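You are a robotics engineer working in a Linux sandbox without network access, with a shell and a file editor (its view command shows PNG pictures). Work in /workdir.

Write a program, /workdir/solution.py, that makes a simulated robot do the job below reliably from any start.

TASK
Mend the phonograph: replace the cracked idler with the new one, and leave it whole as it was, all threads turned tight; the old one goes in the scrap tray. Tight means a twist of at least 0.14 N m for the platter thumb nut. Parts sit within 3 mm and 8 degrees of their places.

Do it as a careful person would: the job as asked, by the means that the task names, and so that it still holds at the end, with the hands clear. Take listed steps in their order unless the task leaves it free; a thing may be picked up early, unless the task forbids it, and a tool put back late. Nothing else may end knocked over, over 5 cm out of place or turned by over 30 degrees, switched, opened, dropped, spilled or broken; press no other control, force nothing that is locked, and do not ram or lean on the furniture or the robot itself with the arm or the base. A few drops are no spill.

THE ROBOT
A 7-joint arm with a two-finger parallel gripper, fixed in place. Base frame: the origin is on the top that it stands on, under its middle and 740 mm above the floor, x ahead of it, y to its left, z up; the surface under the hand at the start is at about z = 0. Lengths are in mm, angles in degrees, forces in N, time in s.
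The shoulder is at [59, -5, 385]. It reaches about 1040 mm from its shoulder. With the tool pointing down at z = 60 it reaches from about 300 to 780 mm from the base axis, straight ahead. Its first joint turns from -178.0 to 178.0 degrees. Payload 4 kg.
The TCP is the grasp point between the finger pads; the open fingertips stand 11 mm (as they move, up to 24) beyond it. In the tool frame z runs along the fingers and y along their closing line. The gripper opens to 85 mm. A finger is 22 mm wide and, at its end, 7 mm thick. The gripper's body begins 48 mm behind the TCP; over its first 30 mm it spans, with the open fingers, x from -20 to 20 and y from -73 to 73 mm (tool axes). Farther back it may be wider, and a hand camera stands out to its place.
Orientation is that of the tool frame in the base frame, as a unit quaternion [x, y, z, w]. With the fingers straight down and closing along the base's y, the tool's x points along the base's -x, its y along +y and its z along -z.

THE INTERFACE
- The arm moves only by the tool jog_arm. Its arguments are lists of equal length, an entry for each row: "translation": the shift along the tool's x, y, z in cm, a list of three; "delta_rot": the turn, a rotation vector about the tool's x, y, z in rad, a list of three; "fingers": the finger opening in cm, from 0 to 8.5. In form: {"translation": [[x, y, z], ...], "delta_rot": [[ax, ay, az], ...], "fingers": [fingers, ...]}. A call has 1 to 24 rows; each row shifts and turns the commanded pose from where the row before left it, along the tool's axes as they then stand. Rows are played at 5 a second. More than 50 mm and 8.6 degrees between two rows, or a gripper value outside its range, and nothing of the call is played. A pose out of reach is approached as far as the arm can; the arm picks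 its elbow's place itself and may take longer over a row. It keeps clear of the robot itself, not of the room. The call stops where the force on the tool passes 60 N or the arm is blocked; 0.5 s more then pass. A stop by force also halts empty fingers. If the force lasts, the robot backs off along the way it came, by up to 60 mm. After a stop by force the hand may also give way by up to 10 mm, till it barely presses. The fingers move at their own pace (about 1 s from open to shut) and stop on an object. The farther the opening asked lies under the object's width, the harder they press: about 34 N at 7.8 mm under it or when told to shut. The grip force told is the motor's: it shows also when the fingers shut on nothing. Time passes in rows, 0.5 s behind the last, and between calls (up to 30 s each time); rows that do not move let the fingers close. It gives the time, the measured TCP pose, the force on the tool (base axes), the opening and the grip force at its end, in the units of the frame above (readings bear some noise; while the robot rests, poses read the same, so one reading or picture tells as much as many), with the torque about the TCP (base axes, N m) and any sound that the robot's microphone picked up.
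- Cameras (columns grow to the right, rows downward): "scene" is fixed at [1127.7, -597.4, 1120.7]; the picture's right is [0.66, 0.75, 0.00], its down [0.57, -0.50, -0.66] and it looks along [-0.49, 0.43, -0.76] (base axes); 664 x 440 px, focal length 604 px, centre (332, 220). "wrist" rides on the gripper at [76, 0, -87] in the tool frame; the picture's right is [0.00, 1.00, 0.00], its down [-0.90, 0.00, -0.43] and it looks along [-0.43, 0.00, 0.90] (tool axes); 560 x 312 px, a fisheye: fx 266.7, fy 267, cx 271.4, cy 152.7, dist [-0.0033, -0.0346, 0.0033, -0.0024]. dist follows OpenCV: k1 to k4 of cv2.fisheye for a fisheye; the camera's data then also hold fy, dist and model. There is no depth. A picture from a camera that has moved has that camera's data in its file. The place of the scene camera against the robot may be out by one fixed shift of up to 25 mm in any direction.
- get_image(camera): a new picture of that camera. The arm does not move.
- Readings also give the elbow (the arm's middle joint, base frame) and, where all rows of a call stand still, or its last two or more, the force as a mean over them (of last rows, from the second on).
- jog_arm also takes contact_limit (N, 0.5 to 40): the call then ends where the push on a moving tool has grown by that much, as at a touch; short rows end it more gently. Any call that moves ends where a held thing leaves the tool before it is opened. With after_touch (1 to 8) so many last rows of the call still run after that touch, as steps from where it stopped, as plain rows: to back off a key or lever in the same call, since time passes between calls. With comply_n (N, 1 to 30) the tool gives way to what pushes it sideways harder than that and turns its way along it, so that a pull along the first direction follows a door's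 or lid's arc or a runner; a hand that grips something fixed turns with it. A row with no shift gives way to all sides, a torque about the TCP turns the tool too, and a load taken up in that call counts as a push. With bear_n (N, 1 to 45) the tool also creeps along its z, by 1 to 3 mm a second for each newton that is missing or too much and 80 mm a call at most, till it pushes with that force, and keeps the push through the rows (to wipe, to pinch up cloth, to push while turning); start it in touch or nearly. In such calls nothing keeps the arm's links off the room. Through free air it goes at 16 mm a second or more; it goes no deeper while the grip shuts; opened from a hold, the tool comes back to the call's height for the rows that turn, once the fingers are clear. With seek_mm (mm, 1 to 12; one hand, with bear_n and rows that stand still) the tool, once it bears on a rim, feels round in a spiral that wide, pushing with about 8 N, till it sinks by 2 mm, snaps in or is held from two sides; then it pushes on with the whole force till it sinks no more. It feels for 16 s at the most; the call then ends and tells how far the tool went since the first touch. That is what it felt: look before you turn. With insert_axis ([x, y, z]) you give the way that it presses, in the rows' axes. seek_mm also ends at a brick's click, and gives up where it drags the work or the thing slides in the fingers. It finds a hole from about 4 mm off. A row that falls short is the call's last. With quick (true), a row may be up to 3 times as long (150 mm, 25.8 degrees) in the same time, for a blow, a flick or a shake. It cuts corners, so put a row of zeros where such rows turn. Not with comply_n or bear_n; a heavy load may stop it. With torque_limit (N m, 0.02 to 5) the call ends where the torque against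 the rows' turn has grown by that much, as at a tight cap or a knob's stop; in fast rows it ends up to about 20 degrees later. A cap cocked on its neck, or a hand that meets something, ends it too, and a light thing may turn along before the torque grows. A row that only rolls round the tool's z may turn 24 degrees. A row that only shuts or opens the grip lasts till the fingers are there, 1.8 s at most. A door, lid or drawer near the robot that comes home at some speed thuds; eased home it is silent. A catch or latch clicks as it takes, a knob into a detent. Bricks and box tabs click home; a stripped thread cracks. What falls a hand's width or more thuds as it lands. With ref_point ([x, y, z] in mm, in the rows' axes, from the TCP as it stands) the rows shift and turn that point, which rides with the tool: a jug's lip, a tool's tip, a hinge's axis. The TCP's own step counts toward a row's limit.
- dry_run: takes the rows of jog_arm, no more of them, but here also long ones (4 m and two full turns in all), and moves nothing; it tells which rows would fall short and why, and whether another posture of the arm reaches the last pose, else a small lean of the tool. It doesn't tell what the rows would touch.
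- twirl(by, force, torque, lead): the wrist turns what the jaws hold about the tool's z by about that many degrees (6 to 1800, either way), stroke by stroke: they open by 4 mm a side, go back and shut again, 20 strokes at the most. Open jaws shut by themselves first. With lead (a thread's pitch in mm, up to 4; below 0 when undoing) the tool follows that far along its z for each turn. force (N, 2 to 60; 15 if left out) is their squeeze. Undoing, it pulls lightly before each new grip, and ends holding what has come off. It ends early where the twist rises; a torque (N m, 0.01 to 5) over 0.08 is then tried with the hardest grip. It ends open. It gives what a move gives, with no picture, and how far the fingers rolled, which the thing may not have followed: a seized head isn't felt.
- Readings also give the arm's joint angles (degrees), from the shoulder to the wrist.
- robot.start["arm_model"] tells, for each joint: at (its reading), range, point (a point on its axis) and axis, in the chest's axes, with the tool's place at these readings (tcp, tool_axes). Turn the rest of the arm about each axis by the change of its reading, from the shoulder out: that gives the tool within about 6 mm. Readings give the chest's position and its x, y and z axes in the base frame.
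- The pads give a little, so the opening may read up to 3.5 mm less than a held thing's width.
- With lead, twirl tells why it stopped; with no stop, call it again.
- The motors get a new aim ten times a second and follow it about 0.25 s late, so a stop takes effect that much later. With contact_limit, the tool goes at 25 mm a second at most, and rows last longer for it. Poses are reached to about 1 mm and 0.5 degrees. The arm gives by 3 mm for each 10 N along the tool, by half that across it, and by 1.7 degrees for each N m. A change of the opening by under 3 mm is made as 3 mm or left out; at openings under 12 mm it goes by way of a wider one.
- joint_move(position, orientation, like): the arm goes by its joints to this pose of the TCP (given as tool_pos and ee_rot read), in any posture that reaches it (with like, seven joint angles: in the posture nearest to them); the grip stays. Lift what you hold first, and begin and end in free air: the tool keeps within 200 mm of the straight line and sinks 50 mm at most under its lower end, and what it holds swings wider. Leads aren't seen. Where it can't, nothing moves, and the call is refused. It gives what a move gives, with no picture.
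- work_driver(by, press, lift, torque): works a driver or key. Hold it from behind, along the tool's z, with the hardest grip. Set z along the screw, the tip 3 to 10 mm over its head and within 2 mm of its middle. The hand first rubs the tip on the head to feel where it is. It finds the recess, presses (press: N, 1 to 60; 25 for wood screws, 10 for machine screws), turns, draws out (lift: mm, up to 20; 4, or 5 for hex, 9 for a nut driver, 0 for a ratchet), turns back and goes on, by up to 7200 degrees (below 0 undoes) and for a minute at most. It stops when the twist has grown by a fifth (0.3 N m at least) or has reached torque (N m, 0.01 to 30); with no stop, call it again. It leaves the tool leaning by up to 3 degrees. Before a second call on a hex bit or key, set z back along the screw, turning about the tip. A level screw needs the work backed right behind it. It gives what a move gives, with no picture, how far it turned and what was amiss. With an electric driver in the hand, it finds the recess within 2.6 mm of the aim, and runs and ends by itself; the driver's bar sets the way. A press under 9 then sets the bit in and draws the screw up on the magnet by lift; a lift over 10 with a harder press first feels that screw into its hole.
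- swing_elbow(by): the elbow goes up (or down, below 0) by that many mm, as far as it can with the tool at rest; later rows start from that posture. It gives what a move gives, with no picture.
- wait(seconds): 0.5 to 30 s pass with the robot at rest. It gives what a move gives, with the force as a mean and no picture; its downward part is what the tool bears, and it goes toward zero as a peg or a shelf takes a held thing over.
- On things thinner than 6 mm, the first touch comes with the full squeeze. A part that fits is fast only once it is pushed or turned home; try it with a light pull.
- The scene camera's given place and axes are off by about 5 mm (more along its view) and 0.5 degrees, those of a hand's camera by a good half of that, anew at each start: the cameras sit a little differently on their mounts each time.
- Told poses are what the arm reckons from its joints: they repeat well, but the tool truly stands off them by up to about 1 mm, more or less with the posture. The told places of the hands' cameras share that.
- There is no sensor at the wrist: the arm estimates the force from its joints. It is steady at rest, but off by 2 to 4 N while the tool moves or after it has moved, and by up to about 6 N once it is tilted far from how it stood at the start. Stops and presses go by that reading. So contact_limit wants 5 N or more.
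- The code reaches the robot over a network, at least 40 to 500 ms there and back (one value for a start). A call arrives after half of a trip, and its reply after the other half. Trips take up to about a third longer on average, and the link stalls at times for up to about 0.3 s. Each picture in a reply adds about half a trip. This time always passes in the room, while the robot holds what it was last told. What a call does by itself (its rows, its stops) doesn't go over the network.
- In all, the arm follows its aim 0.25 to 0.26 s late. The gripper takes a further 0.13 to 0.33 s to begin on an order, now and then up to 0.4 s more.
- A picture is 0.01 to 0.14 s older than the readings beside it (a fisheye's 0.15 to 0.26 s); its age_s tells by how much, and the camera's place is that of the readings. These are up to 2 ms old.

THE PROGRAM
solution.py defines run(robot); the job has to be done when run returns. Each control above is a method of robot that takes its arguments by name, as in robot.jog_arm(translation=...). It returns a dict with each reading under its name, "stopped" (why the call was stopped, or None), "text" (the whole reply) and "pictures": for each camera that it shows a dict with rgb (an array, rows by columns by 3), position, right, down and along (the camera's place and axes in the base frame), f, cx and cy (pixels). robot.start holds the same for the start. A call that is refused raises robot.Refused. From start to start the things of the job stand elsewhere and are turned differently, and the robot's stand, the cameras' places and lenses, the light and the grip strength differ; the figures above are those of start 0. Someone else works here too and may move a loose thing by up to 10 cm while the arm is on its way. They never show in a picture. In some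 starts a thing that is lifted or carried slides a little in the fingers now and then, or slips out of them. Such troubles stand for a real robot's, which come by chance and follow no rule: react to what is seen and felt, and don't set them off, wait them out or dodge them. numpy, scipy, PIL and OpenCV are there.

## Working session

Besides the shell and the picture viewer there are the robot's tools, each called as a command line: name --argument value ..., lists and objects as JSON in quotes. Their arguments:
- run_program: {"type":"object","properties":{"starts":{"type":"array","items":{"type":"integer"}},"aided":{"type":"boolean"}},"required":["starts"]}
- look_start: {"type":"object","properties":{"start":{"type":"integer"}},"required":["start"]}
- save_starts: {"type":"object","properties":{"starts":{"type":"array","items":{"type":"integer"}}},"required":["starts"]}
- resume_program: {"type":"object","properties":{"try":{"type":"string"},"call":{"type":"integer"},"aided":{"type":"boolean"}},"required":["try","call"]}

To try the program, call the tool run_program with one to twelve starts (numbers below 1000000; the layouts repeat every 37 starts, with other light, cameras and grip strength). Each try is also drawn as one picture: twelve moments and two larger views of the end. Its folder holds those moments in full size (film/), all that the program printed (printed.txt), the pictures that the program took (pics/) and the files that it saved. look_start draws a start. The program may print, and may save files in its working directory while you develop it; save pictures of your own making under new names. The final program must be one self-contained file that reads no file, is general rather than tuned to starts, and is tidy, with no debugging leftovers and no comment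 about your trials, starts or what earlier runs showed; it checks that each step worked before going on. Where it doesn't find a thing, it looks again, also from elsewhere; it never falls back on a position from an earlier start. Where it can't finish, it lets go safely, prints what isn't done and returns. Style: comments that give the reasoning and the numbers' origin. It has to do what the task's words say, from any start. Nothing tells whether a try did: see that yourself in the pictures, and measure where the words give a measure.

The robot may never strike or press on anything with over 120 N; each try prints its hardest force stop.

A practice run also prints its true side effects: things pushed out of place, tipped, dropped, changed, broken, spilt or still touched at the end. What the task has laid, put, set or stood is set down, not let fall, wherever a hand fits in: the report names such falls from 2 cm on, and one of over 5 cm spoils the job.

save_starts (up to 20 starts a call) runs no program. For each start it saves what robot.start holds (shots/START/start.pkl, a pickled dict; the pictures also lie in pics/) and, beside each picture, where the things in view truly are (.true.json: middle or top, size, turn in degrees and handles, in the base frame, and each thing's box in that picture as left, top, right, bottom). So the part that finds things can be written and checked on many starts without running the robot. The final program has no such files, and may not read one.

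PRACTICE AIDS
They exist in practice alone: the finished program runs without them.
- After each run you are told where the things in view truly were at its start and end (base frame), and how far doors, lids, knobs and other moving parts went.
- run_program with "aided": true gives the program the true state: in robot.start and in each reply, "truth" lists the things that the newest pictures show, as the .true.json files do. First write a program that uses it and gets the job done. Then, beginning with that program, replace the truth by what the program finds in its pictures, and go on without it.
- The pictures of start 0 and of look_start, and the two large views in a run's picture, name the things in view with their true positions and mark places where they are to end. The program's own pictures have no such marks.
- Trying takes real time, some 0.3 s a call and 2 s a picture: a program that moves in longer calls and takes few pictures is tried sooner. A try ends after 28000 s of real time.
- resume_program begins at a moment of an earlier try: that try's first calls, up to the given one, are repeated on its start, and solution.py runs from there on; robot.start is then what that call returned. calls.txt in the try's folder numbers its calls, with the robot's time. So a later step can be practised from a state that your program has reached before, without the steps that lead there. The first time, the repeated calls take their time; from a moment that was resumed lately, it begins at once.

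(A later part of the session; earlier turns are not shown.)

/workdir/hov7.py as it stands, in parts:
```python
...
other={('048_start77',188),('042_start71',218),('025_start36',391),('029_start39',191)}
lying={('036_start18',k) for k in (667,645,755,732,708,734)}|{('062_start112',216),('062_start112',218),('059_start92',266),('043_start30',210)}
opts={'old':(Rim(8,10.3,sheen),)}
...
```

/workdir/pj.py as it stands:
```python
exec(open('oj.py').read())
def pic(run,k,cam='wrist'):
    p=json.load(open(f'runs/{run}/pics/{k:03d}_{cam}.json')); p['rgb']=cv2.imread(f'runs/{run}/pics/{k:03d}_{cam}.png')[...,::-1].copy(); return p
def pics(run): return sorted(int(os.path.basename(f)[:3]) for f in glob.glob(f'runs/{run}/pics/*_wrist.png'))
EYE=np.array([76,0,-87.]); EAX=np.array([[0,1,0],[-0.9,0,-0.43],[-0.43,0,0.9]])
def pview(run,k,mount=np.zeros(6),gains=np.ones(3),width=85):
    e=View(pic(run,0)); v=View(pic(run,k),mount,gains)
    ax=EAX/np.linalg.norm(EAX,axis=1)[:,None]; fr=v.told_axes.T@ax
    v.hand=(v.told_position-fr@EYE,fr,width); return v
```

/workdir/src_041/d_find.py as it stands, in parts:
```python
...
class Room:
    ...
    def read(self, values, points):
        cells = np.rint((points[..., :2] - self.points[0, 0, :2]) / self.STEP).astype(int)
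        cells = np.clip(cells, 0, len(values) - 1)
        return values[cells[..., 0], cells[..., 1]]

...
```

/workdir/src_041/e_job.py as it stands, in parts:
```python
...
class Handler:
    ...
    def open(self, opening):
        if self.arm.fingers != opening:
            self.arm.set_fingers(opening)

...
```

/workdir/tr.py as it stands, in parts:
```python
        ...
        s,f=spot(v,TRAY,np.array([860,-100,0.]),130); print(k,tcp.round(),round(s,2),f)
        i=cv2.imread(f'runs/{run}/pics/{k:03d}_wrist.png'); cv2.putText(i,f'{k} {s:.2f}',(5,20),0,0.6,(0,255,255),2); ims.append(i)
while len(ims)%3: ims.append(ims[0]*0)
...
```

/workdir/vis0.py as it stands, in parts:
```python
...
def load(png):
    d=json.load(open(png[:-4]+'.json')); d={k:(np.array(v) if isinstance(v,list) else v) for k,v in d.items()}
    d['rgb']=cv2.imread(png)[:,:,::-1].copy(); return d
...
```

run_program --starts '[146,147,148,149,150,151,152,153,154,155,156,157]'

```text
start 146: the program ran to its end; ended at 570 s after 310 calls; force stops 0; side effects: none; picture: runs/065_start146/film.png
truly, at the start (base frame, mm): phonograph deck middle [460.0, 35.0, 61.0], turned -7.0 degrees; new idler middle [862.0, -75.0, 6.0], turned 157.0 degrees; phonograph platter middle [431.0, 39.0, 87.0], turned -7.0 degrees; platter thumb nut middle [431.0, 39.0, 120.0], turned -7.0 degrees; scrap tray top [732.0, 13.0, 4.0], turned 99.0 degrees; phonograph leaflet middle [608.0, 318.0, 133.0], turned -3.0 degrees; scrap tray middle [732.0, 13.0, 11.0], turned 99.0 degrees
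truly, at the end (base frame, mm): phonograph deck middle [460.0, 36.0, 61.0], turned -7.0 degrees; phonograph platter middle [431.0, 39.0, 87.0], turned -7.0 degrees; platter thumb nut middle [431.0, 39.0, 120.0], turned 61.0 degrees; cracked idler middle [731.0, 12.0, 10.0], turned 131.0 degrees; scrap tray top [733.0, 13.0, 4.0], turned 99.0 degrees; phonograph leaflet middle [608.0, 318.0, 133.0], turned -3.0 degrees; scrap tray middle [733.0, 13.0, 11.0], turned 99.0 degrees
The phonograph is mended.

start 147: the program ran to its end; ended at 608 s after 295 calls; force stops 0; side effects: none; picture: runs/065_start147/film.png
truly, at the start (base frame, mm): phonograph deck middle [383.0, -69.0, 61.0], turned 14.0 degrees; new idler middle [463.0, -252.0, 6.0], turned 132.0 degrees; phonograph platter middle [354.0, -76.0, 87.0], turned 14.0 degrees; platter thumb nut middle [354.0, -76.0, 120.0], turned 14.0 degrees; scrap tray top [660.0, -145.0, 4.0], turned 37.0 degrees
truly, at the end (base frame, mm): phonograph deck middle [383.0, -69.0, 61.0], turned 14.0 degrees; phonograph platter middle [354.0, -76.0, 87.0], turned 13.0 degrees; platter thumb nut middle [354.0, -76.0, 120.0], turned 86.0 degrees; cracked idler middle [659.0, -144.0, 10.0], turned 102.0 degrees; scrap tray top [660.0, -145.0, 4.0], turned 37.0 degrees; phonograph leaflet middle [415.0, 231.0, 133.0], turned -11.0 degrees; scrap tray middle [660.0, -145.0, 11.0], turned 37.0 degrees
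The phonograph is mended.

start 148: the program ran to its end; ended at 641 s after 301 calls; force stops 0; side effects: none; picture: runs/065_start148/film.png
truly, at the start (base frame, mm): phonograph deck middle [387.0, -48.0, 61.0], turned -4.0 degrees; new idler middle [731.0, -88.0, 6.0], turned 80.0 degrees; phonograph platter middle [357.0, -46.0, 87.0], turned -4.0 degrees; platter thumb nut middle [357.0, -46.0, 120.0], turned -4.0 degrees; scrap tray top [742.0, 46.0, 4.0], turned 76.0 degrees; phonograph leaflet middle [688.0, 234.0, 133.0], turned 0.0 degrees
truly, at the end (base frame, mm): phonograph deck middle [387.0, -48.0, 61.0], turned -4.0 degrees; phonograph platter middle [357.0, -45.0, 87.0], turned -5.0 degrees; platter thumb nut middle [357.0, -46.0, 120.0], turned 70.0 degrees; cracked idler middle [741.0, 48.0, 10.0], turned 120.0 degrees; scrap tray top [742.0, 46.0, 4.0], turned 76.0 degrees
The phonograph is mended.

start 149: the program ran to its end; ended at 913 s after 390 calls; force stops 0; side effects: none; picture: runs/065_start149/film.png
truly, at the start (base frame, mm): phonograph deck middle [449.0, 194.0, 61.0], turned 96.0 degrees; new idler middle [618.0, 330.0, 6.0], turned -86.0 degrees; phonograph platter middle [452.0, 164.0, 87.0], turned 96.0 degrees; platter thumb nut middle [452.0, 164.0, 120.0], turned 96.0 degrees; scrap tray top [565.0, 570.0, 4.0], turned 39.0 degrees
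truly, at the end (base frame, mm): phonograph deck middle [449.0, 193.0, 61.0], turned 96.0 degrees; phonograph platter middle [452.0, 163.0, 87.0], turned 95.0 degrees; platter thumb nut middle [452.0, 164.0, 120.0], turned 39.0 degrees; cracked idler middle [564.0, 570.0, 10.0], turned 178.0 degrees; scrap tray top [565.0, 570.0, 4.0], turned 39.0 degrees; phonograph leaflet middle [257.0, 460.0, 133.0], turned 45.0 degrees
Trouble: a move fell short: stopped in row 6: the held thing left the tool; the commanded pose is now the measured one
Trouble: a move fell short: stopped in row 12: the held thing left the tool; the commanded pose is now the measured one
Trouble: the new idler slipped out of the fingers
The phonograph is mended.

start 150: the program ran to its end; ended at 737 s after 350 calls; force stops 0; side effects: none; picture: runs/065_start150/film.png
truly, at the start (base frame, mm): phonograph deck middle [417.0, -46.0, 61.0], turned -32.0 degrees; new idler middle [818.0, -90.0, 6.0], turned -136.0 degrees; phonograph platter middle [392.0, -30.0, 87.0], turned -32.0 degrees; platter thumb nut middle [392.0, -30.0, 120.0], turned -32.0 degrees; scrap tray top [690.0, -127.0, 4.0], turned 170.0 degrees; phonograph leaflet middle [628.0, 317.0, 133.0], turned -2.0 degrees
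truly, at the end (base frame, mm): phonograph deck middle [417.0, -46.0, 61.0], turned -32.0 degrees; phonograph platter middle [392.0, -30.0, 87.0], turned -35.0 degrees; platter thumb nut middle [392.0, -30.0, 120.0], turned 28.0 degrees; cracked idler middle [690.0, -128.0, 10.0], turned 104.0 degrees; scrap tray top [691.0, -127.0, 4.0], turned 170.0 degrees; scrap tray middle [691.0, -127.0, 11.0], turned 170.0 degrees; phonograph leaflet middle [628.0, 317.0, 133.0], turned -2.0 degrees
Trouble: a move fell short: stopped in row 17: the held thing left the tool; the commanded pose is now the measured one
The phonograph is mended.

start 151: the program ran to its end; ended at 597 s after 308 calls; force stops 0; side effects: none; picture: runs/065_start151/film.png
truly, at the start (base frame, mm): phonograph deck middle [414.0, 13.0, 61.0], turned -8.0 degrees; new idler middle [867.0, -114.0, 6.0], turned -118.0 degrees; phonograph platter middle [385.0, 17.0, 87.0], turned -8.0 degrees; platter thumb nut middle [385.0, 17.0, 120.0], turned -8.0 degrees; scrap tray top [676.0, -195.0, 4.0], turned -29.0 degrees; phonograph leaflet middle [483.0, 257.0, 133.0], turned -2.0 degrees
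truly, at the end (base frame, mm): phonograph deck middle [414.0, 13.0, 61.0], turned -8.0 degrees; phonograph platter middle [385.0, 17.0, 87.0], turned -8.0 degrees; platter thumb nut middle [385.0, 17.0, 120.0], turned 59.0 degrees; cracked idler middle [674.0, -194.0, 10.0], turned 128.0 degrees; scrap tray top [676.0, -195.0, 4.0], turned -29.0 degrees; phonograph leaflet middle [483.0, 257.0, 133.0], turned -2.0 degrees; scrap tray middle [676.0, -195.0, 11.0], turned -29.0 degrees
The phonograph is mended.

start 152: the program ran to its end; ended at 687 s after 299 calls; force stops 0; side effects: none; picture: runs/065_start152/film.png
truly, at the start (base frame, mm): phonograph deck middle [386.0, 30.0, 61.0], turned 3.0 degrees; new idler middle [665.0, -37.0, 6.0], turned -138.0 degrees; phonograph platter middle [356.0, 28.0, 87.0], turned 3.0 degrees; platter thumb nut middle [356.0, 28.0, 120.0], turned 3.0 degrees; scrap tray top [706.0, 96.0, 4.0], turned 25.0 degrees; phonograph leaflet middle [384.0, 320.0, 133.0], turned 0.0 degrees
truly, at the end (base frame, mm): phonograph deck middle [386.0, 30.0, 61.0], turned 3.0 degrees; phonograph platter middle [356.0, 28.0, 87.0], turned 3.0 degrees; platter thumb nut middle [356.0, 28.0, 120.0], turned 76.0 degrees; cracked idler middle [706.0, 99.0, 10.0], turned 79.0 degrees; scrap tray top [707.0, 96.0, 4.0], turned 25.0 degrees; phonograph leaflet middle [384.0, 320.0, 133.0], turned 0.0 degrees; scrap tray middle [707.0, 96.0, 11.0], turned 25.0 degrees
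The phonograph is mended.

start 153: the program ran to its end; ended at 677 s after 302 calls; force stops 0; side effects: none; picture: runs/065_start153/film.png
truly, at the start (base frame, mm): phonograph deck middle [435.0, 56.0, 61.0], turned 33.0 degrees; new idler middle [592.0, 222.0, 6.0], turned -10.0 degrees; phonograph platter middle [410.0, 40.0, 87.0], turned 33.0 degrees; platter thumb nut middle [410.0, 40.0, 120.0], turned 33.0 degrees; scrap tray top [692.0, 370.0, 4.0], turned 10.0 degrees
truly, at the end (base frame, mm): phonograph deck middle [434.0, 57.0, 61.0], turned 33.0 degrees; phonograph platter middle [409.0, 40.0, 87.0], turned 34.0 degrees; platter thumb nut middle [409.0, 40.0, 120.0], turned 106.0 degrees; cracked idler middle [690.0, 370.0, 10.0], turned 161.0 degrees; scrap tray top [692.0, 370.0, 4.0], turned 10.0 degrees; phonograph leaflet middle [304.0, 379.0, 133.0], turned 25.0 degrees
The phonograph is mended.

start 154: the program ran to its end; ended at 677 s after 328 calls; force stops 0; side effects: none; picture: runs/065_start154/film.png
truly, at the start (base frame, mm): phonograph deck middle [418.0, 84.0, 61.0], turned -11.0 degrees; new idler middle [658.0, 44.0, 6.0], turned -75.0 degrees; phonograph platter middle [388.0, 90.0, 87.0], turned -11.0 degrees; platter thumb nut middle [388.0, 90.0, 120.0], turned -11.0 degrees; scrap tray top [799.0, 75.0, 4.0], turned 32.0 degrees; phonograph leaflet middle [439.0, 408.0, 133.0], turned 5.0 degrees
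truly, at the end (base frame, mm): phonograph deck middle [417.0, 85.0, 61.0], turned -11.0 degrees; phonograph platter middle [388.0, 91.0, 87.0], turned 18.0 degrees; platter thumb nut middle [388.0, 90.0, 120.0], turned 58.0 degrees; cracked idler middle [798.0, 76.0, 10.0], turned 137.0 degrees; scrap tray top [799.0, 75.0, 4.0], turned 32.0 degrees; phonograph leaflet middle [439.0, 408.0, 133.0], turned 5.0 degrees
Trouble: the platter slipped out of the fingers
The phonograph is mended.

start 155: the program ran to its end; ended at 771 s after 386 calls; force stops 0; side effects: none; picture: runs/065_start155/film.png
truly, at the start (base frame, mm): phonograph deck middle [444.0, -70.0, 61.0], turned 18.0 degrees; new idler middle [833.0, -90.0, 6.0], turned 24.0 degrees; phonograph platter middle [416.0, -79.0, 87.0], turned 18.0 degrees; platter thumb nut middle [416.0, -79.0, 120.0], turned 18.0 degrees; scrap tray top [716.0, -37.0, 4.0], turned -4.0 degrees; scrap tray middle [716.0, -37.0, 11.0], turned -4.0 degrees
truly, at the end (base frame, mm): phonograph deck middle [444.0, -69.0, 61.0], turned 17.0 degrees; phonograph platter middle [415.0, -78.0, 87.0], turned 15.0 degrees; platter thumb nut middle [415.0, -78.0, 120.0], turned 64.0 degrees; cracked idler middle [716.0, -38.0, 10.0], turned 156.0 degrees; scrap tray top [716.0, -37.0, 4.0], turned -4.0 degrees; scrap tray middle [716.0, -37.0, 11.0], turned -4.0 degrees; phonograph leaflet middle [604.0, 242.0, 133.0], turned -4.0 degrees
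Trouble: the fingers missed the thumb nut
Trouble: a move fell short: stopped in row 6: the held thing left the tool; the commanded pose is now the measured one
The phonograph is mended.

start 156: the program ran to its end; ended at 790 s after 387 calls; force stops 0; side effects: none; picture: runs/065_start156/film.png
truly, at the start (base frame, mm): phonograph deck middle [385.0, 264.0, 61.0], turned 21.0 degrees; new idler middle [648.0, 369.0, 6.0], turned 179.0 degrees; phonograph platter middle [357.0, 253.0, 87.0], turned 21.0 degrees; platter thumb nut middle [357.0, 253.0, 120.0], turned 21.0 degrees; scrap tray top [624.0, 567.0, 4.0], turned 15.0 degrees; phonograph leaflet middle [236.0, 524.0, 133.0], turned 51.0 degrees
truly, at the end (base frame, mm): phonograph deck middle [385.0, 264.0, 61.0], turned 21.0 degrees; phonograph platter middle [357.0, 253.0, 87.0], turned 27.0 degrees; platter thumb nut middle [357.0, 253.0, 120.0], turned -39.0 degrees; cracked idler middle [626.0, 567.0, 10.0], turned 146.0 degrees; scrap tray top [624.0, 567.0, 4.0], turned 15.0 degrees; phonograph leaflet middle [236.0, 524.0, 133.0], turned 51.0 degrees
Trouble: the thumb nut slipped out of the fingers
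The phonograph is mended.

start 157: the program ran to its end; ended at 594 s after 302 calls; force stops 0; side effects: none; picture: runs/065_start157/film.png
truly, at the start (base frame, mm): phonograph deck middle [274.0, 308.0, 61.0], turned 33.0 degrees; new idler middle [544.0, 461.0, 6.0], turned 164.0 degrees; phonograph platter middle [249.0, 291.0, 87.0], turned 33.0 degrees; platter thumb nut middle [249.0, 291.0, 120.0], turned 33.0 degrees; scrap tray top [459.0, 525.0, 4.0], turned 47.0 degrees; phonograph leaflet middle [14.0, 497.0, 133.0], turned 37.0 degrees
truly, at the end (base frame, mm): phonograph deck middle [274.0, 308.0, 61.0], turned 33.0 degrees; phonograph platter middle [249.0, 291.0, 87.0], turned 30.0 degrees; platter thumb nut middle [249.0, 291.0, 120.0], turned 109.0 degrees; cracked idler middle [458.0, 525.0, 10.0], turned 168.0 degrees; scrap tray top [459.0, 525.0, 4.0], turned 47.0 degrees; phonograph leaflet middle [14.0, 497.0, 133.0], turned 37.0 degrees; scrap tray middle [459.0, 525.0, 11.0], turned 47.0 degrees
The phonograph is mended.
```

```bash
cd /workdir && cp solution.py final_065.py && cp -r src src_065 && cat > sl.py <<'E'
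exec(open('pj.py').read())
for run in ('062_start112','065_start149','065_start150','065_start155','065_start156','063_start123'):
    print(run,[(k,pview(run,k).hand[0].round().astype(int).tolist()) for k in pics(run) if 100<k<145])
ims=[]
for run in ('062_start112','065_start149'):
    ks=[k for k in pics(run) if k>100][:3]
    for k in ks:
        i=cv2.imread(f'runs/{run}/pics/{k:03d}_wrist.png'); cv2.putText(i,f'{run} {k}',(5,20),0,0.6,(0,255,255),2); ims.append(i)
cv2.imwrite('sl.png',np.vstack([np.hstack(ims[i:i+3]) for i in range(0,len(ims),3)]))
E
python sl.py; grep -h "left the tool" runs/0[2-6]*/log.txt | sed 's/.*in row \([0-9]*\).*/\1/' | sort -n | uniq -c | tr '\n' ' '; ls -d runs/*_start1 runs/*_start38 runs/*_start75; grep -l "left the tool" runs/*_start{1,38,75}/{log,printed}.txt 2>/dev/null
```

```text
062_start112 [(130, [500, 205, 231]), (132, [499, 206, 231]), (135, [500, 205, 231]), (138, [501, 205, 231]), (140, [500, 205, 231])]
065_start149 [(131, [509, 180, 231]), (133, [510, 181, 231]), (135, [510, 180, 231]), (139, [510, 180, 230]), (141, [510, 180, 231])]
065_start150 [(131, [571, 76, 81]), (135, [393, -30, 176]), (138, [392, -30, 121])]
065_start155 [(128, [606, -1, 82]), (132, [417, -79, 176]), (135, [416, -79, 121]), (144, [666, -217, 112])]
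065_start156 [(130, [355, 255, 231]), (132, [355, 256, 231]), (134, [356, 255, 230]), (138, [355, 255, 231]), (140, [355, 255, 231])]
063_start123 [(127, [350, 181, 81]), (131, [469, 21, 175]), (134, [469, 21, 120]), (143, [660, -96, 113])]
      2 1       2 2       2 3       8 5       2 6       4 7       4 8       2 9       4 11       4 12       4 13       2 14       2 16       2 18       2 20       4 22       2 24 runs/002_start1
runs/015_start1
runs/018_start1
runs/019_start1
runs/023_start1
runs/027_start1
runs/029_start38
runs/043_start1
runs/048_start75
runs/058_start1
runs/029_start38/log.txt
runs/029_start38/printed.txt
```

View /workdir/sl.png

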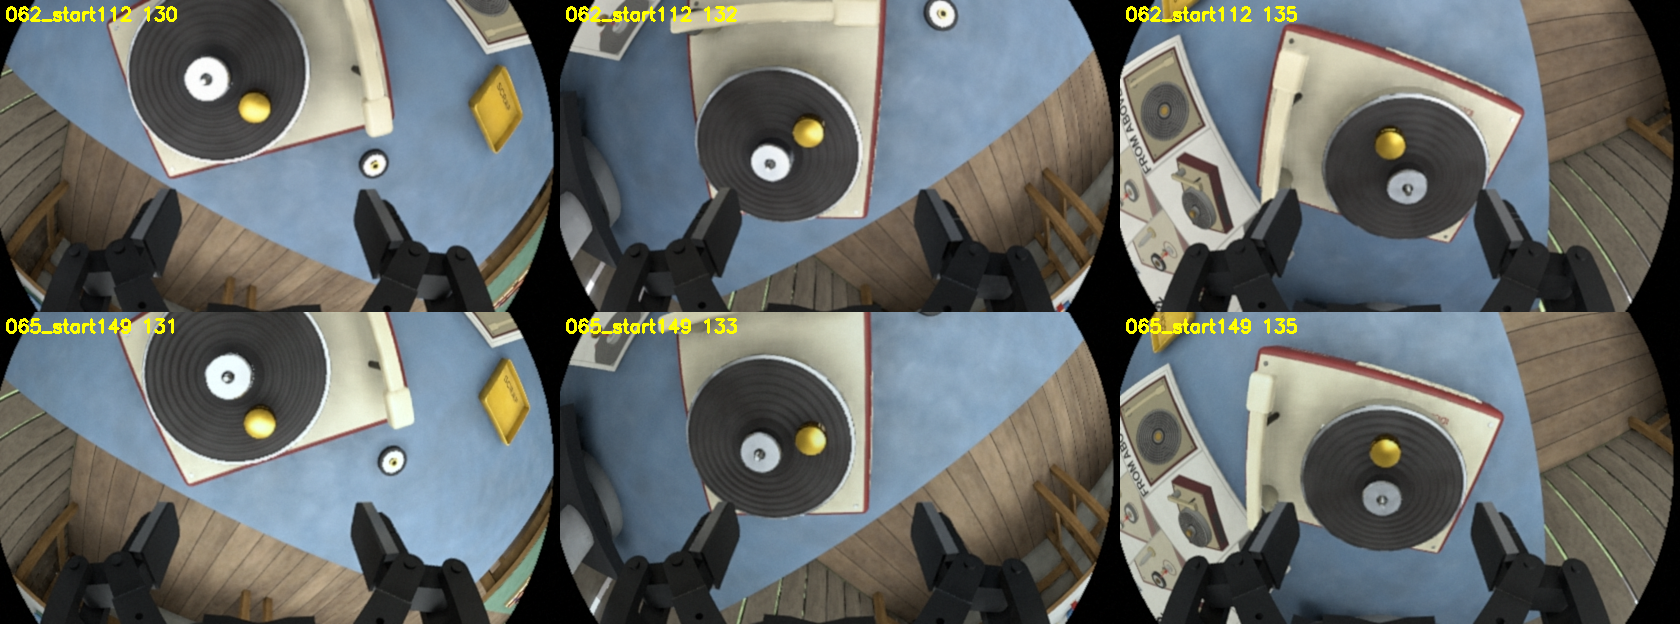

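run_program --starts '[159,160,161,162,163,164,165,166,167,168,169,170]'

```text
start 159: the program ran to its end; ended at 658 s after 311 calls; force stops 0; side effects: none; picture: runs/066_start159/film.png
truly, at the start (base frame, mm): phonograph deck middle [375.0, -9.0, 61.0], turned 4.0 degrees; new idler middle [869.0, -76.0, 6.0], turned -25.0 degrees; phonograph platter middle [345.0, -12.0, 87.0], turned 4.0 degrees; platter thumb nut middle [345.0, -12.0, 120.0], turned 4.0 degrees; scrap tray top [703.0, -67.0, 4.0], turned -93.0 degrees; phonograph leaflet middle [575.0, 303.0, 133.0], turned 1.0 degrees
truly, at the end (base frame, mm): phonograph deck middle [374.0, -9.0, 61.0], turned 4.0 degrees; phonograph platter middle [345.0, -12.0, 87.0], turned 6.0 degrees; platter thumb nut middle [345.0, -12.0, 120.0], turned 75.0 degrees; cracked idler middle [704.0, -66.0, 10.0], turned 124.0 degrees; scrap tray top [703.0, -67.0, 4.0], turned -93.0 degrees; phonograph leaflet middle [575.0, 303.0, 133.0], turned 1.0 degrees; scrap tray middle [703.0, -67.0, 11.0], turned -93.0 degrees
The phonograph is mended.

start 160: the program ran to its end; ended at 686 s after 344 calls; force stops 0; side effects: none; picture: runs/066_start160/film.png
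truly, at the start (base frame, mm): phonograph deck middle [491.0, 41.0, 61.0], turned 41.0 degrees; new idler middle [775.0, -35.0, 6.0], turned -7.0 degrees; phonograph platter middle [469.0, 22.0, 87.0], turned 41.0 degrees; platter thumb nut middle [469.0, 22.0, 120.0], turned 41.0 degrees; scrap tray top [756.0, 120.0, 4.0], turned -15.0 degrees
truly, at the end (base frame, mm): phonograph deck middle [491.0, 41.0, 61.0], turned 40.0 degrees; phonograph platter middle [468.0, 22.0, 87.0], turned 40.0 degrees; platter thumb nut middle [468.0, 22.0, 120.0], turned 106.0 degrees; cracked idler middle [754.0, 121.0, 10.0], turned 110.0 degrees; scrap tray top [756.0, 120.0, 4.0], turned -15.0 degrees; phonograph leaflet middle [520.0, 350.0, 133.0], turned -7.0 degrees; scrap tray middle [756.0, 120.0, 11.0], turned -15.0 degrees
Trouble: the fingers missed the cap
The phonograph is mended.

start 161: the program ran to its end; ended at 577 s after 299 calls; force stops 0; side effects: none; picture: runs/066_start161/film.png
truly, at the start (base frame, mm): phonograph deck middle [485.0, -20.0, 61.0], turned -3.0 degrees; new idler middle [690.0, -208.0, 6.0], turned -45.0 degrees; phonograph platter middle [455.0, -18.0, 87.0], turned -3.0 degrees; platter thumb nut middle [455.0, -18.0, 120.0], turned -3.0 degrees; scrap tray top [833.0, -14.0, 4.0], turned 27.0 degrees
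truly, at the end (base frame, mm): phonograph deck middle [485.0, -20.0, 61.0], turned -3.0 degrees; phonograph platter middle [455.0, -18.0, 87.0], turned -3.0 degrees; platter thumb nut middle [455.0, -18.0, 120.0], turned 70.0 degrees; cracked idler middle [831.0, -16.0, 10.0], turned 114.0 degrees; scrap tray top [834.0, -14.0, 4.0], turned 27.0 degrees; phonograph leaflet middle [606.0, 252.0, 133.0], turned 0.0 degrees; scrap tray middle [834.0, -14.0, 11.0], turned 27.0 degrees
The phonograph is mended.

start 162: the program ran to its end; ended at 586 s after 298 calls; force stops 0; side effects: none; picture: runs/066_start162/film.png
truly, at the start (base frame, mm): phonograph deck middle [314.0, 355.0, 61.0], turned 45.0 degrees; new idler middle [538.0, 393.0, 6.0], turned 73.0 degrees; phonograph platter middle [293.0, 334.0, 87.0], turned 45.0 degrees; platter thumb nut middle [293.0, 334.0, 120.0], turned 45.0 degrees; scrap tray top [528.0, 600.0, 4.0], turned 66.0 degrees
truly, at the end (base frame, mm): phonograph deck middle [314.0, 355.0, 61.0], turned 45.0 degrees; phonograph platter middle [293.0, 334.0, 87.0], turned 44.0 degrees; platter thumb nut middle [292.0, 334.0, 120.0], turned 114.0 degrees; cracked idler middle [527.0, 602.0, 10.0], turned 154.0 degrees; scrap tray top [529.0, 601.0, 4.0], turned 66.0 degrees; phonograph leaflet middle [91.0, 518.0, 133.0], turned 41.0 degrees; scrap tray middle [529.0, 601.0, 11.0], turned 66.0 degrees
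The phonograph is mended.

start 163: the program ran to its end; ended at 683 s after 313 calls; force stops 0; side effects: none; picture: runs/066_start163/film.png
truly, at the start (base frame, mm): phonograph deck middle [394.0, 91.0, 61.0], turned 8.0 degrees; new idler middle [699.0, 393.0, 6.0], turned -122.0 degrees; phonograph platter middle [364.0, 87.0, 87.0], turned 8.0 degrees; platter thumb nut middle [364.0, 87.0, 120.0], turned 8.0 degrees; scrap tray top [545.0, 305.0, 4.0], turned 142.0 degrees
truly, at the end (base frame, mm): phonograph deck middle [394.0, 91.0, 61.0], turned 8.0 degrees; phonograph platter middle [364.0, 87.0, 87.0], turned 8.0 degrees; platter thumb nut middle [364.0, 87.0, 120.0], turned 71.0 degrees; cracked idler middle [545.0, 305.0, 10.0], turned 177.0 degrees; scrap tray top [545.0, 305.0, 4.0], turned 142.0 degrees; scrap tray middle [545.0, 305.0, 11.0], turned 142.0 degrees; phonograph leaflet middle [354.0, 509.0, 133.0], turned 36.0 degrees
The phonograph is mended.

start 164: the program ran to its end; ended at 582 s after 300 calls; force stops 0; side effects: none; picture: runs/066_start164/film.png
truly, at the start (base frame, mm): phonograph deck middle [411.0, -87.0, 61.0], turned 12.0 degrees; new idler middle [733.0, -63.0, 6.0], turned -115.0 degrees; phonograph platter middle [382.0, -94.0, 87.0], turned 12.0 degrees; platter thumb nut middle [382.0, -94.0, 120.0], turned 12.0 degrees; scrap tray top [704.0, 52.0, 4.0], turned -11.0 degrees; phonograph leaflet middle [474.0, 279.0, 133.0], turned -7.0 degrees; scrap tray middle [704.0, 52.0, 11.0], turned -11.0 degrees
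truly, at the end (base frame, mm): phonograph deck middle [410.0, -87.0, 61.0], turned 12.0 degrees; phonograph platter middle [381.0, -93.0, 87.0], turned 12.0 degrees; platter thumb nut middle [381.0, -93.0, 120.0], turned -125.0 degrees; cracked idler middle [703.0, 51.0, 10.0], turned 134.0 degrees; scrap tray top [704.0, 52.0, 4.0], turned -11.0 degrees; phonograph leaflet middle [474.0, 279.0, 133.0], turned -7.0 degrees; scrap tray middle [704.0, 52.0, 11.0], turned -11.0 degrees
The phonograph is mended.

start 165: the program ran to its end; ended at 1175 s after 566 calls; force stops 0; side effects: none; picture: runs/066_start165/film.png
truly, at the start (base frame, mm): phonograph deck middle [404.0, -69.0, 61.0], turned 38.0 degrees; new idler middle [674.0, -83.0, 6.0], turned 66.0 degrees; phonograph platter middle [380.0, -87.0, 87.0], turned 38.0 degrees; platter thumb nut middle [380.0, -87.0, 120.0], turned 38.0 degrees; scrap tray top [814.0, -108.0, 4.0], turned 10.0 degrees
truly, at the end (base frame, mm): phonograph deck middle [404.0, -68.0, 61.0], turned 38.0 degrees; new idler middle [442.0, -246.0, 22.0], turned 132.0 degrees; phonograph platter middle [601.0, -190.0, 24.0], turned 109.0 degrees; idler cap middle [490.0, -171.0, 6.0], turned 63.0 degrees; platter thumb nut middle [626.0, 5.0, 9.0], turned -6.0 degrees; cracked idler middle [814.0, -107.0, 10.0], turned 92.0 degrees; scrap tray top [815.0, -108.0, 4.0], turned 10.0 degrees; scrap tray middle [815.0, -108.0, 11.0], turned 10.0 degrees
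Trouble: a move fell short: stopped in row 4: the held thing left the tool; the commanded pose is now the measured one
Trouble: the new idler cannot be tipped over where it is
Trouble: the new idler cannot be tipped over where it is
Trouble: the new idler cannot be tipped over where it is
Trouble: the new idler cannot be tipped over where it is
Trouble: the new idler cannot be tipped over where it is
Trouble: the new idler cannot be tipped over where it is
Trouble: the new idler cannot be tipped over where it is
Not done: fit the new idler, fit the cap, fit the platter, start the thumb nut, tighten the thumb nut

start 166: the program ran to its end; ended at 607 s after 297 calls; force stops 0; side effects: none; picture: runs/066_start166/film.png
truly, at the start (base frame, mm): phonograph deck middle [278.0, -282.0, 61.0], turned -80.0 degrees; new idler middle [386.0, -540.0, 6.0], turned 76.0 degrees; phonograph platter middle [272.0, -253.0, 87.0], turned -80.0 degrees; platter thumb nut middle [272.0, -253.0, 120.0], turned -80.0 degrees; scrap tray top [527.0, -574.0, 4.0], turned -152.0 degrees; phonograph leaflet middle [609.0, -215.0, 133.0], turned -44.0 degrees
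truly, at the end (base frame, mm): phonograph deck middle [278.0, -283.0, 61.0], turned -80.0 degrees; phonograph platter middle [272.0, -253.0, 87.0], turned -80.0 degrees; platter thumb nut middle [272.0, -253.0, 120.0], turned -14.0 degrees; cracked idler middle [527.0, -573.0, 10.0], turned 79.0 degrees; scrap tray top [527.0, -574.0, 4.0], turned -152.0 degrees; phonograph leaflet middle [609.0, -215.0, 133.0], turned -44.0 degrees
The phonograph is mended.

start 167: the program ran to its end; ended at 620 s after 320 calls; force stops 0; side effects: none; picture: runs/066_start167/film.png
truly, at the start (base frame, mm): phonograph deck middle [385.0, 160.0, 61.0], turned -2.0 degrees; new idler middle [594.0, 343.0, 6.0], turned 85.0 degrees; phonograph platter middle [355.0, 161.0, 87.0], turned -2.0 degrees; platter thumb nut middle [355.0, 161.0, 120.0], turned -2.0 degrees; scrap tray top [677.0, 471.0, 4.0], turned 37.0 degrees; phonograph leaflet middle [289.0, 521.0, 133.0], turned 40.0 degrees
truly, at the end (base frame, mm): phonograph deck middle [385.0, 160.0, 61.0], turned -2.0 degrees; phonograph platter middle [355.0, 161.0, 87.0], turned -2.0 degrees; platter thumb nut middle [355.0, 161.0, 120.0], turned 64.0 degrees; cracked idler middle [678.0, 471.0, 10.0], turned 168.0 degrees; scrap tray top [677.0, 472.0, 4.0], turned 37.0 degrees; phonograph leaflet middle [289.0, 521.0, 133.0], turned 40.0 degrees
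The phonograph is mended.

start 168: the program ran to its end; ended at 1074 s after 476 calls; force stops 0; side effects: none; picture: runs/066_start168/film.png
truly, at the start (base frame, mm): phonograph deck middle [472.0, 64.0, 61.0], turned -13.0 degrees; new idler middle [685.0, 97.0, 6.0], turned -16.0 degrees; phonograph platter middle [443.0, 70.0, 87.0], turned -13.0 degrees; platter thumb nut middle [443.0, 70.0, 120.0], turned -13.0 degrees; scrap tray top [868.0, 49.0, 4.0], turned 50.0 degrees
truly, at the end (base frame, mm): phonograph deck middle [472.0, 64.0, 61.0], turned -13.0 degrees; phonograph platter middle [443.0, 71.0, 87.0], turned -14.0 degrees; platter thumb nut middle [685.0, 174.0, 14.0], turned -179.0 degrees; cracked idler middle [870.0, 49.0, 10.0], turned 119.0 degrees; scrap tray top [868.0, 49.0, 4.0], turned 50.0 degrees; scrap tray middle [868.0, 49.0, 11.0], turned 50.0 degrees; phonograph leaflet middle [439.0, 371.0, 133.0], turned 7.0 degrees
Trouble: a move fell short: stopped in row 3: the held thing left the tool; the commanded pose is now the measured one
Trouble: a move fell short: stopped in row 18: the held thing left the tool; the commanded pose is now the measured one
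Trouble: the thumb nut cannot be tipped over where it is
Trouble: the thumb nut cannot be tipped over where it is
Trouble: the fingers missed the fallen thumb nut
Trouble: the thumb nut cannot be tipped over where it is
Trouble: the thumb nut cannot be tipped over where it is
Trouble: the thumb nut cannot be tipped over where it is
Not done: start the thumb nut, tighten the thumb nut

start 169: the program ran to its end; ended at 590 s after 300 calls; force stops 0; side effects: none; picture: runs/066_start169/film.png
truly, at the start (base frame, mm): phonograph deck middle [449.0, 98.0, 61.0], turned 10.0 degrees; new idler middle [652.0, -39.0, 6.0], turned -161.0 degrees; phonograph platter middle [419.0, 93.0, 87.0], turned 10.0 degrees; platter thumb nut middle [419.0, 93.0, 120.0], turned 10.0 degrees; scrap tray top [779.0, 84.0, 4.0], turned 21.0 degrees
truly, at the end (base frame, mm): phonograph deck middle [448.0, 98.0, 61.0], turned 10.0 degrees; phonograph platter middle [419.0, 94.0, 87.0], turned 11.0 degrees; platter thumb nut middle [419.0, 93.0, 120.0], turned 86.0 degrees; cracked idler middle [779.0, 84.0, 10.0], turned 137.0 degrees; scrap tray top [779.0, 84.0, 4.0], turned 21.0 degrees; phonograph leaflet middle [485.0, 371.0, 133.0], turned 0.0 degrees; scrap tray middle [779.0, 84.0, 11.0], turned 21.0 degrees
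The phonograph is mended.

start 170: the program ran to its end; ended at 556 s after 300 calls; force stops 0; side effects: none; picture: runs/066_start170/film.png
truly, at the start (base frame, mm): phonograph deck middle [487.0, 1.0, 61.0], turned 30.0 degrees; new idler middle [708.0, -87.0, 6.0], turned -33.0 degrees; phonograph platter middle [461.0, -14.0, 87.0], turned 30.0 degrees; platter thumb nut middle [461.0, -14.0, 120.0], turned 30.0 degrees; scrap tray top [860.0, -101.0, 4.0], turned -12.0 degrees
truly, at the end (base frame, mm): phonograph deck middle [486.0, 1.0, 61.0], turned 30.0 degrees; phonograph platter middle [460.0, -14.0, 87.0], turned 31.0 degrees; platter thumb nut middle [460.0, -14.0, 120.0], turned 103.0 degrees; cracked idler middle [860.0, -99.0, 10.0], turned 108.0 degrees; scrap tray top [860.0, -101.0, 4.0], turned -12.0 degrees; phonograph leaflet middle [654.0, 304.0, 133.0], turned 3.0 degrees
The phonograph is mended.
```

View /workdir/runs/066_start165/film.png

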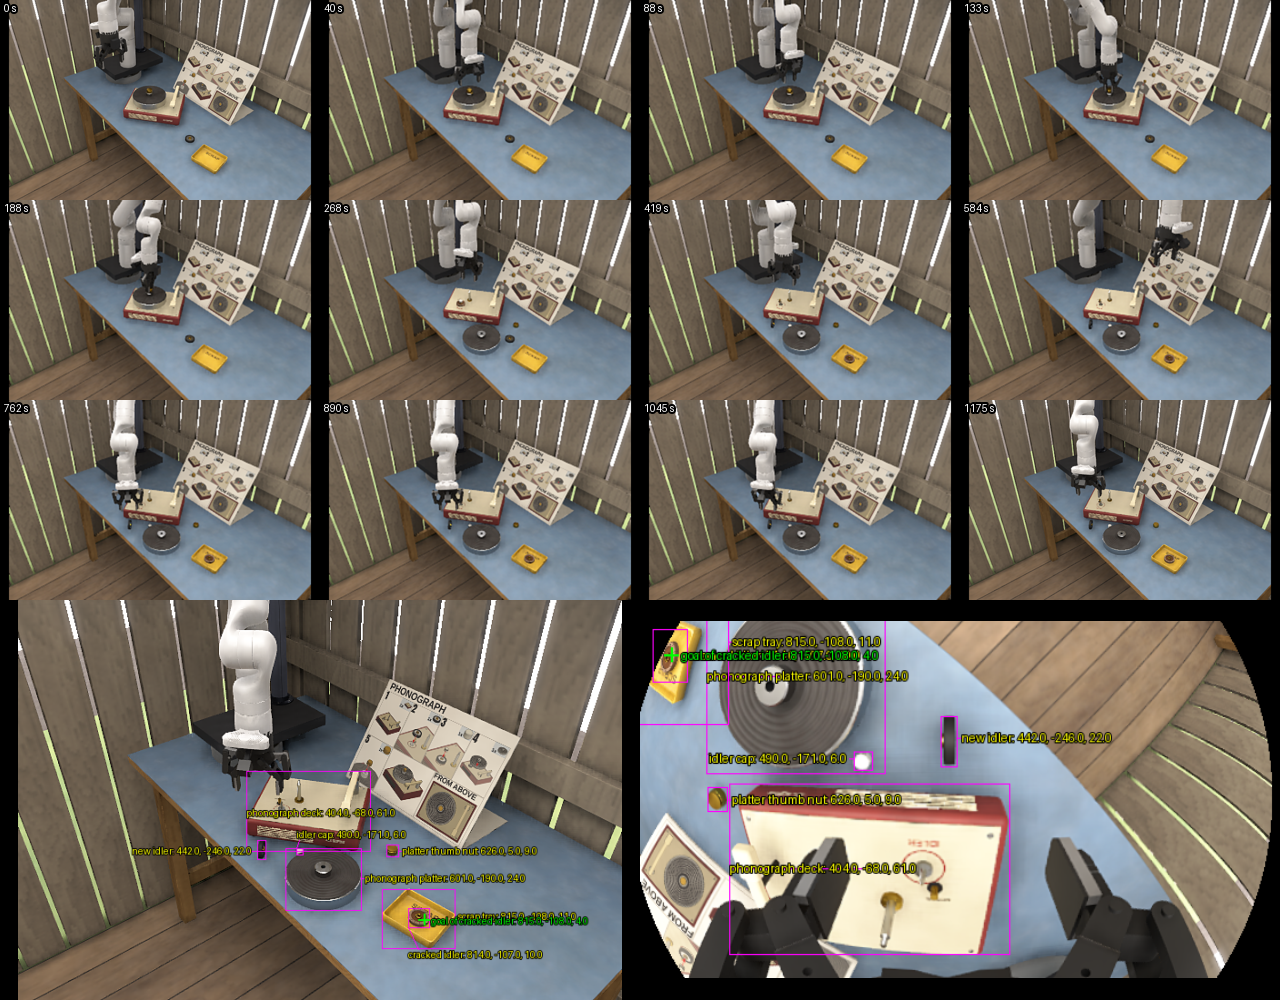

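View /workdir/runs/066_start168/film.png

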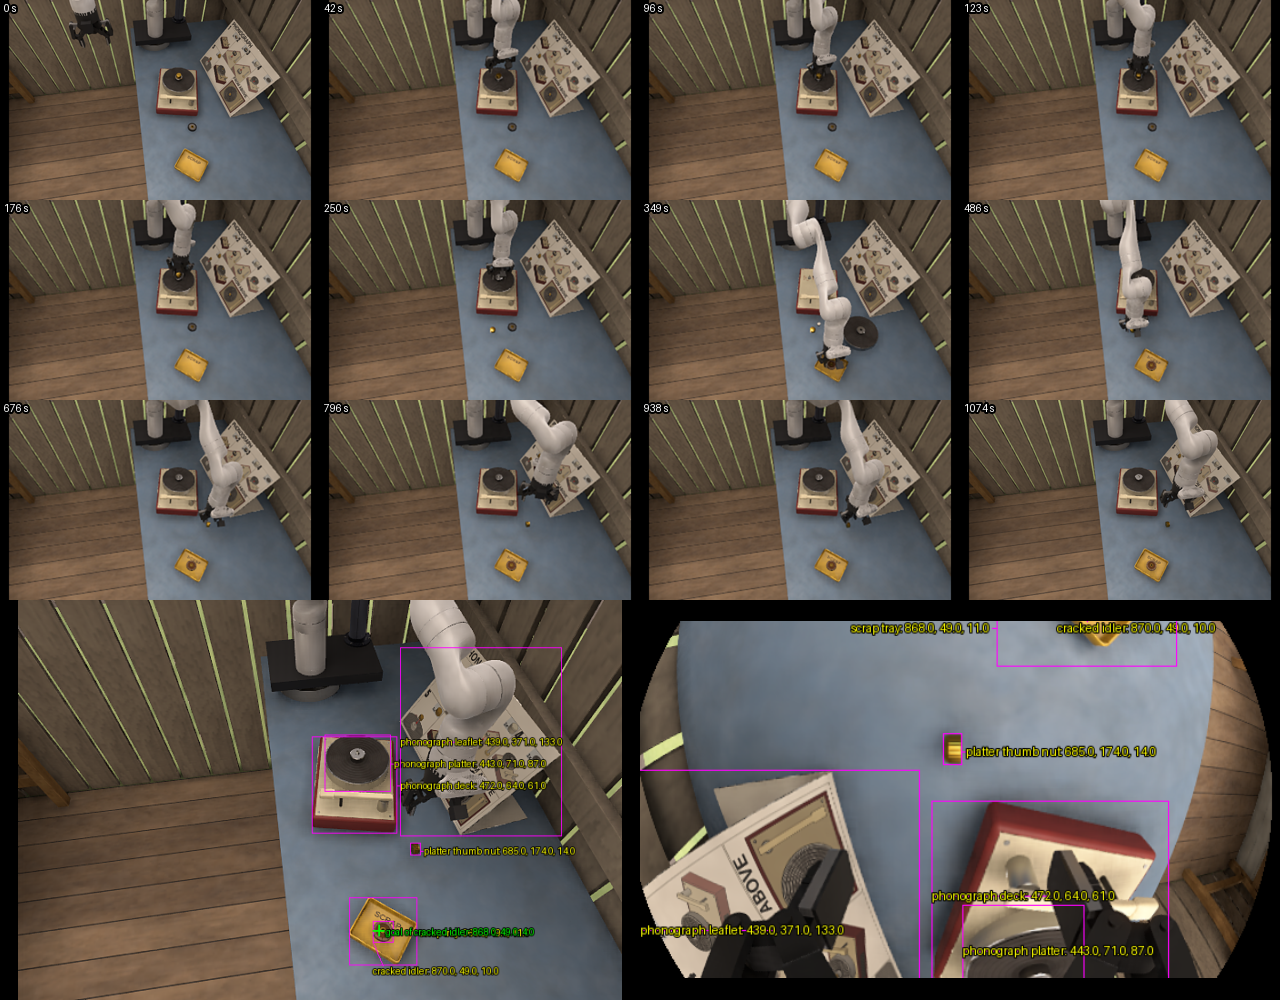

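```bash
cd /workdir && cat pk3.py; cat elb2.py | head -60; python - <<'E'
import pickle,numpy as np
for n in (0,17,20):
    s=pickle.load(open(f'shots/{n}/start.pkl','rb')); print(n,s['chest position'],s['arm_model']['point'],s['arm_model']['range'],s['arm_model']['tcp'])
E
grep -n "tip_over\|turning_place\|SWINGS" src/*.py
```

```text
exec(open('pk.py').read().split('def one')[0])
import time
def one(a):
    lay,(run,c)=a
    job=restore(R,base64.b64encode(open(f'runs/{run}/state_{c}.bin','rb').read()),c); r=job.room
    stand=(r.points[...,0]<=115)&(abs(r.points[...,1]-40)<=177)
    r.fixed[stand]=r.TALL; r.leeway=np.minimum(r.leeway,r.clearance(stand))
    r.open_air=(r.fixed==r.TALL)&~np.any([r.sample(r.leeway>20,r.points+s*(job.scene.position-r.points)) for s in np.linspace(0,1,50)],axis=0)&~stand
    H=r.heights(PLATTER); free=r.clearance(H>0); ap=r.clearance((H>0)&~r.open_air); old=job.kept_free
    s=f"{lay:2d} old {old[:2].astype(int)} p{job.stances[PLATTER][1]} f{r.sample(free,old):.0f} a{r.sample(ap,old):.0f} |"
    t=time.process_time(); job.plan_platter(); f=job.kept_free; t=time.process_time()-t
    s+=f" {f[:2].astype(int)} p{job.stances[PLATTER][1]} f{r.sample(free,f):.0f} a{r.sample(ap,f):.0f} r{np.linalg.norm(f[:2]-[60,0]):.0f} {t:.1f}s"
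    im=cv2.applyColorMap((np.sqrt(H/300)*255).astype(np.uint8),cv2.COLORMAP_BONE); im[r.open_air]=(255,220,200)
    px=lambda p:np.int32((p[...,:2]-r.points[0,0,:2])/5+0.5)[...,::-1]
    cv2.circle(im,tuple(px(f).tolist()),17,(0,255,0),1); cv2.circle(im,tuple(px(old).tolist()),2,(0,0,255),-1)
    cv2.polylines(im,[px(job.route(job.spindle,f[:2],r.highest(H,105)))],False,(0,255,255),1)
    c=px(job.spindle*0.5+[250,0]); im=im[c[0+1]-100:c[1]+100,c[0]-100:c[0]+100][::-1,::-1].copy(); cv2.putText(im,str(lay),(5,20),0,0.6,(0,0,255),2)
    return s,im
with Pool(6) as p: out=p.map(one,sorted(best.items()))
print('\n'.join(o[0] for o in out)); ims=[o[1] for o in out]+[out[0][1]*0]*5
cv2.imwrite('m.png',np.vstack([np.hstack(ims[i:i+7]) for i in range(0,42,7)]))
import re,sys,numpy as np
d='runs/'+sys.argv[1]
marks={int(l.split()[0]):l[4:].strip()[:30] for l in open(d+'/log.txt') if ' == ' in l}
out=[]
for l in open(d+'/trace.txt'):
    m=re.match(r'(\d+) (\w+) t=\S+ p=(\[.*?\]) j=(\[.*?\]) e=(\[.*?\])',l)
    if m:
        p,j,e=map(lambda s:np.array(eval(s)),m.groups()[2:]); u=p[:2]-[60,0]; u/=np.linalg.norm(u); w=e[:2]-[60,0]
        k=int(m[1])
        for c in sorted(marks):
            if c<k: out.append('\n'+marks.pop(c)+': ')
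        out.append(f"{'S' if m[2]=='swing_elbow' else ''}{u[0]*w[1]-u[1]*w[0]:.0f}/{j[2]:.0f} ")
print(''.join(out))
0 [0.0, -0.1, 384.8] [[60.0, 0.0, -128.3], [58.5, -5.2, 0.0], [150.1, -37.9, 186.7], [247.5, -59.9, 372.0], [396.7, -198.7, 327.9], [470.5, -271.5, 306.2], [470.6, -271.4, 138.8]] [[-175.0, 175.0], [-126.0, 126.0], [-175.0, 175.0], [2.0, 145.0], [-175.0, 175.0], [-117.0, 117.0], [-175.0, 175.0]] [470.7, -271.4, -3.3]
17 [0.1, -0.1, 384.7] [[60.0, 0.0, -128.3], [62.7, -4.7, 0.0], [128.4, 25.3, 197.7], [186.9, 65.6, 395.9], [314.9, 198.0, 298.0], [382.0, 262.9, 248.0], [381.7, 263.1, 80.6]] [[-175.0, 175.0], [-126.0, 126.0], [-175.0, 175.0], [2.0, 145.0], [-175.0, 175.0], [-117.0, 117.0], [-175.0, 175.0]] [381.6, 263.1, -61.5]
20 [-0.0, 0.1, 384.7] [[60.0, 0.0, -128.3], [57.9, -5.0, 0.0], [180.0, -63.3, 161.2], [302.3, -110.8, 325.8], [457.9, 14.6, 266.4], [538.1, 76.0, 234.4], [538.0, 76.1, 66.9]] [[-175.0, 175.0], [-126.0, 126.0], [-175.0, 175.0], [2.0, 145.0], [-175.0, 175.0], [-117.0, 117.0], [-175.0, 175.0]] [538.0, 76.1, -75.1]
src/e_job.py:13:SWINGS = {CAP: (45, -23), NUT: (55, -33), NEW_IDLER: (55, -33)}
src/e_job.py:350:    def turning_place(self, part, near):
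src/e_job.py:360:        gaps = np.minimum(*(self.leaning_room(part, feet, headings, p) for p in SWINGS[part]))
src/e_job.py:367:                   for z in (20, 100) for pitch in SWINGS[part]):
src/e_job.py:609:        if part not in SWINGS:
src/e_job.py:611:        foot, heading, gap = self.turning_place(part, self.held_foot())
src/e_job.py:632:            self.tip_over(part, foot, heading, lying)
src/e_job.py:653:    def tip_over(self, part, foot, heading, lying):
src/e_job.py:656:        arm, (take, leave) = self.arm, SWINGS[part]
```

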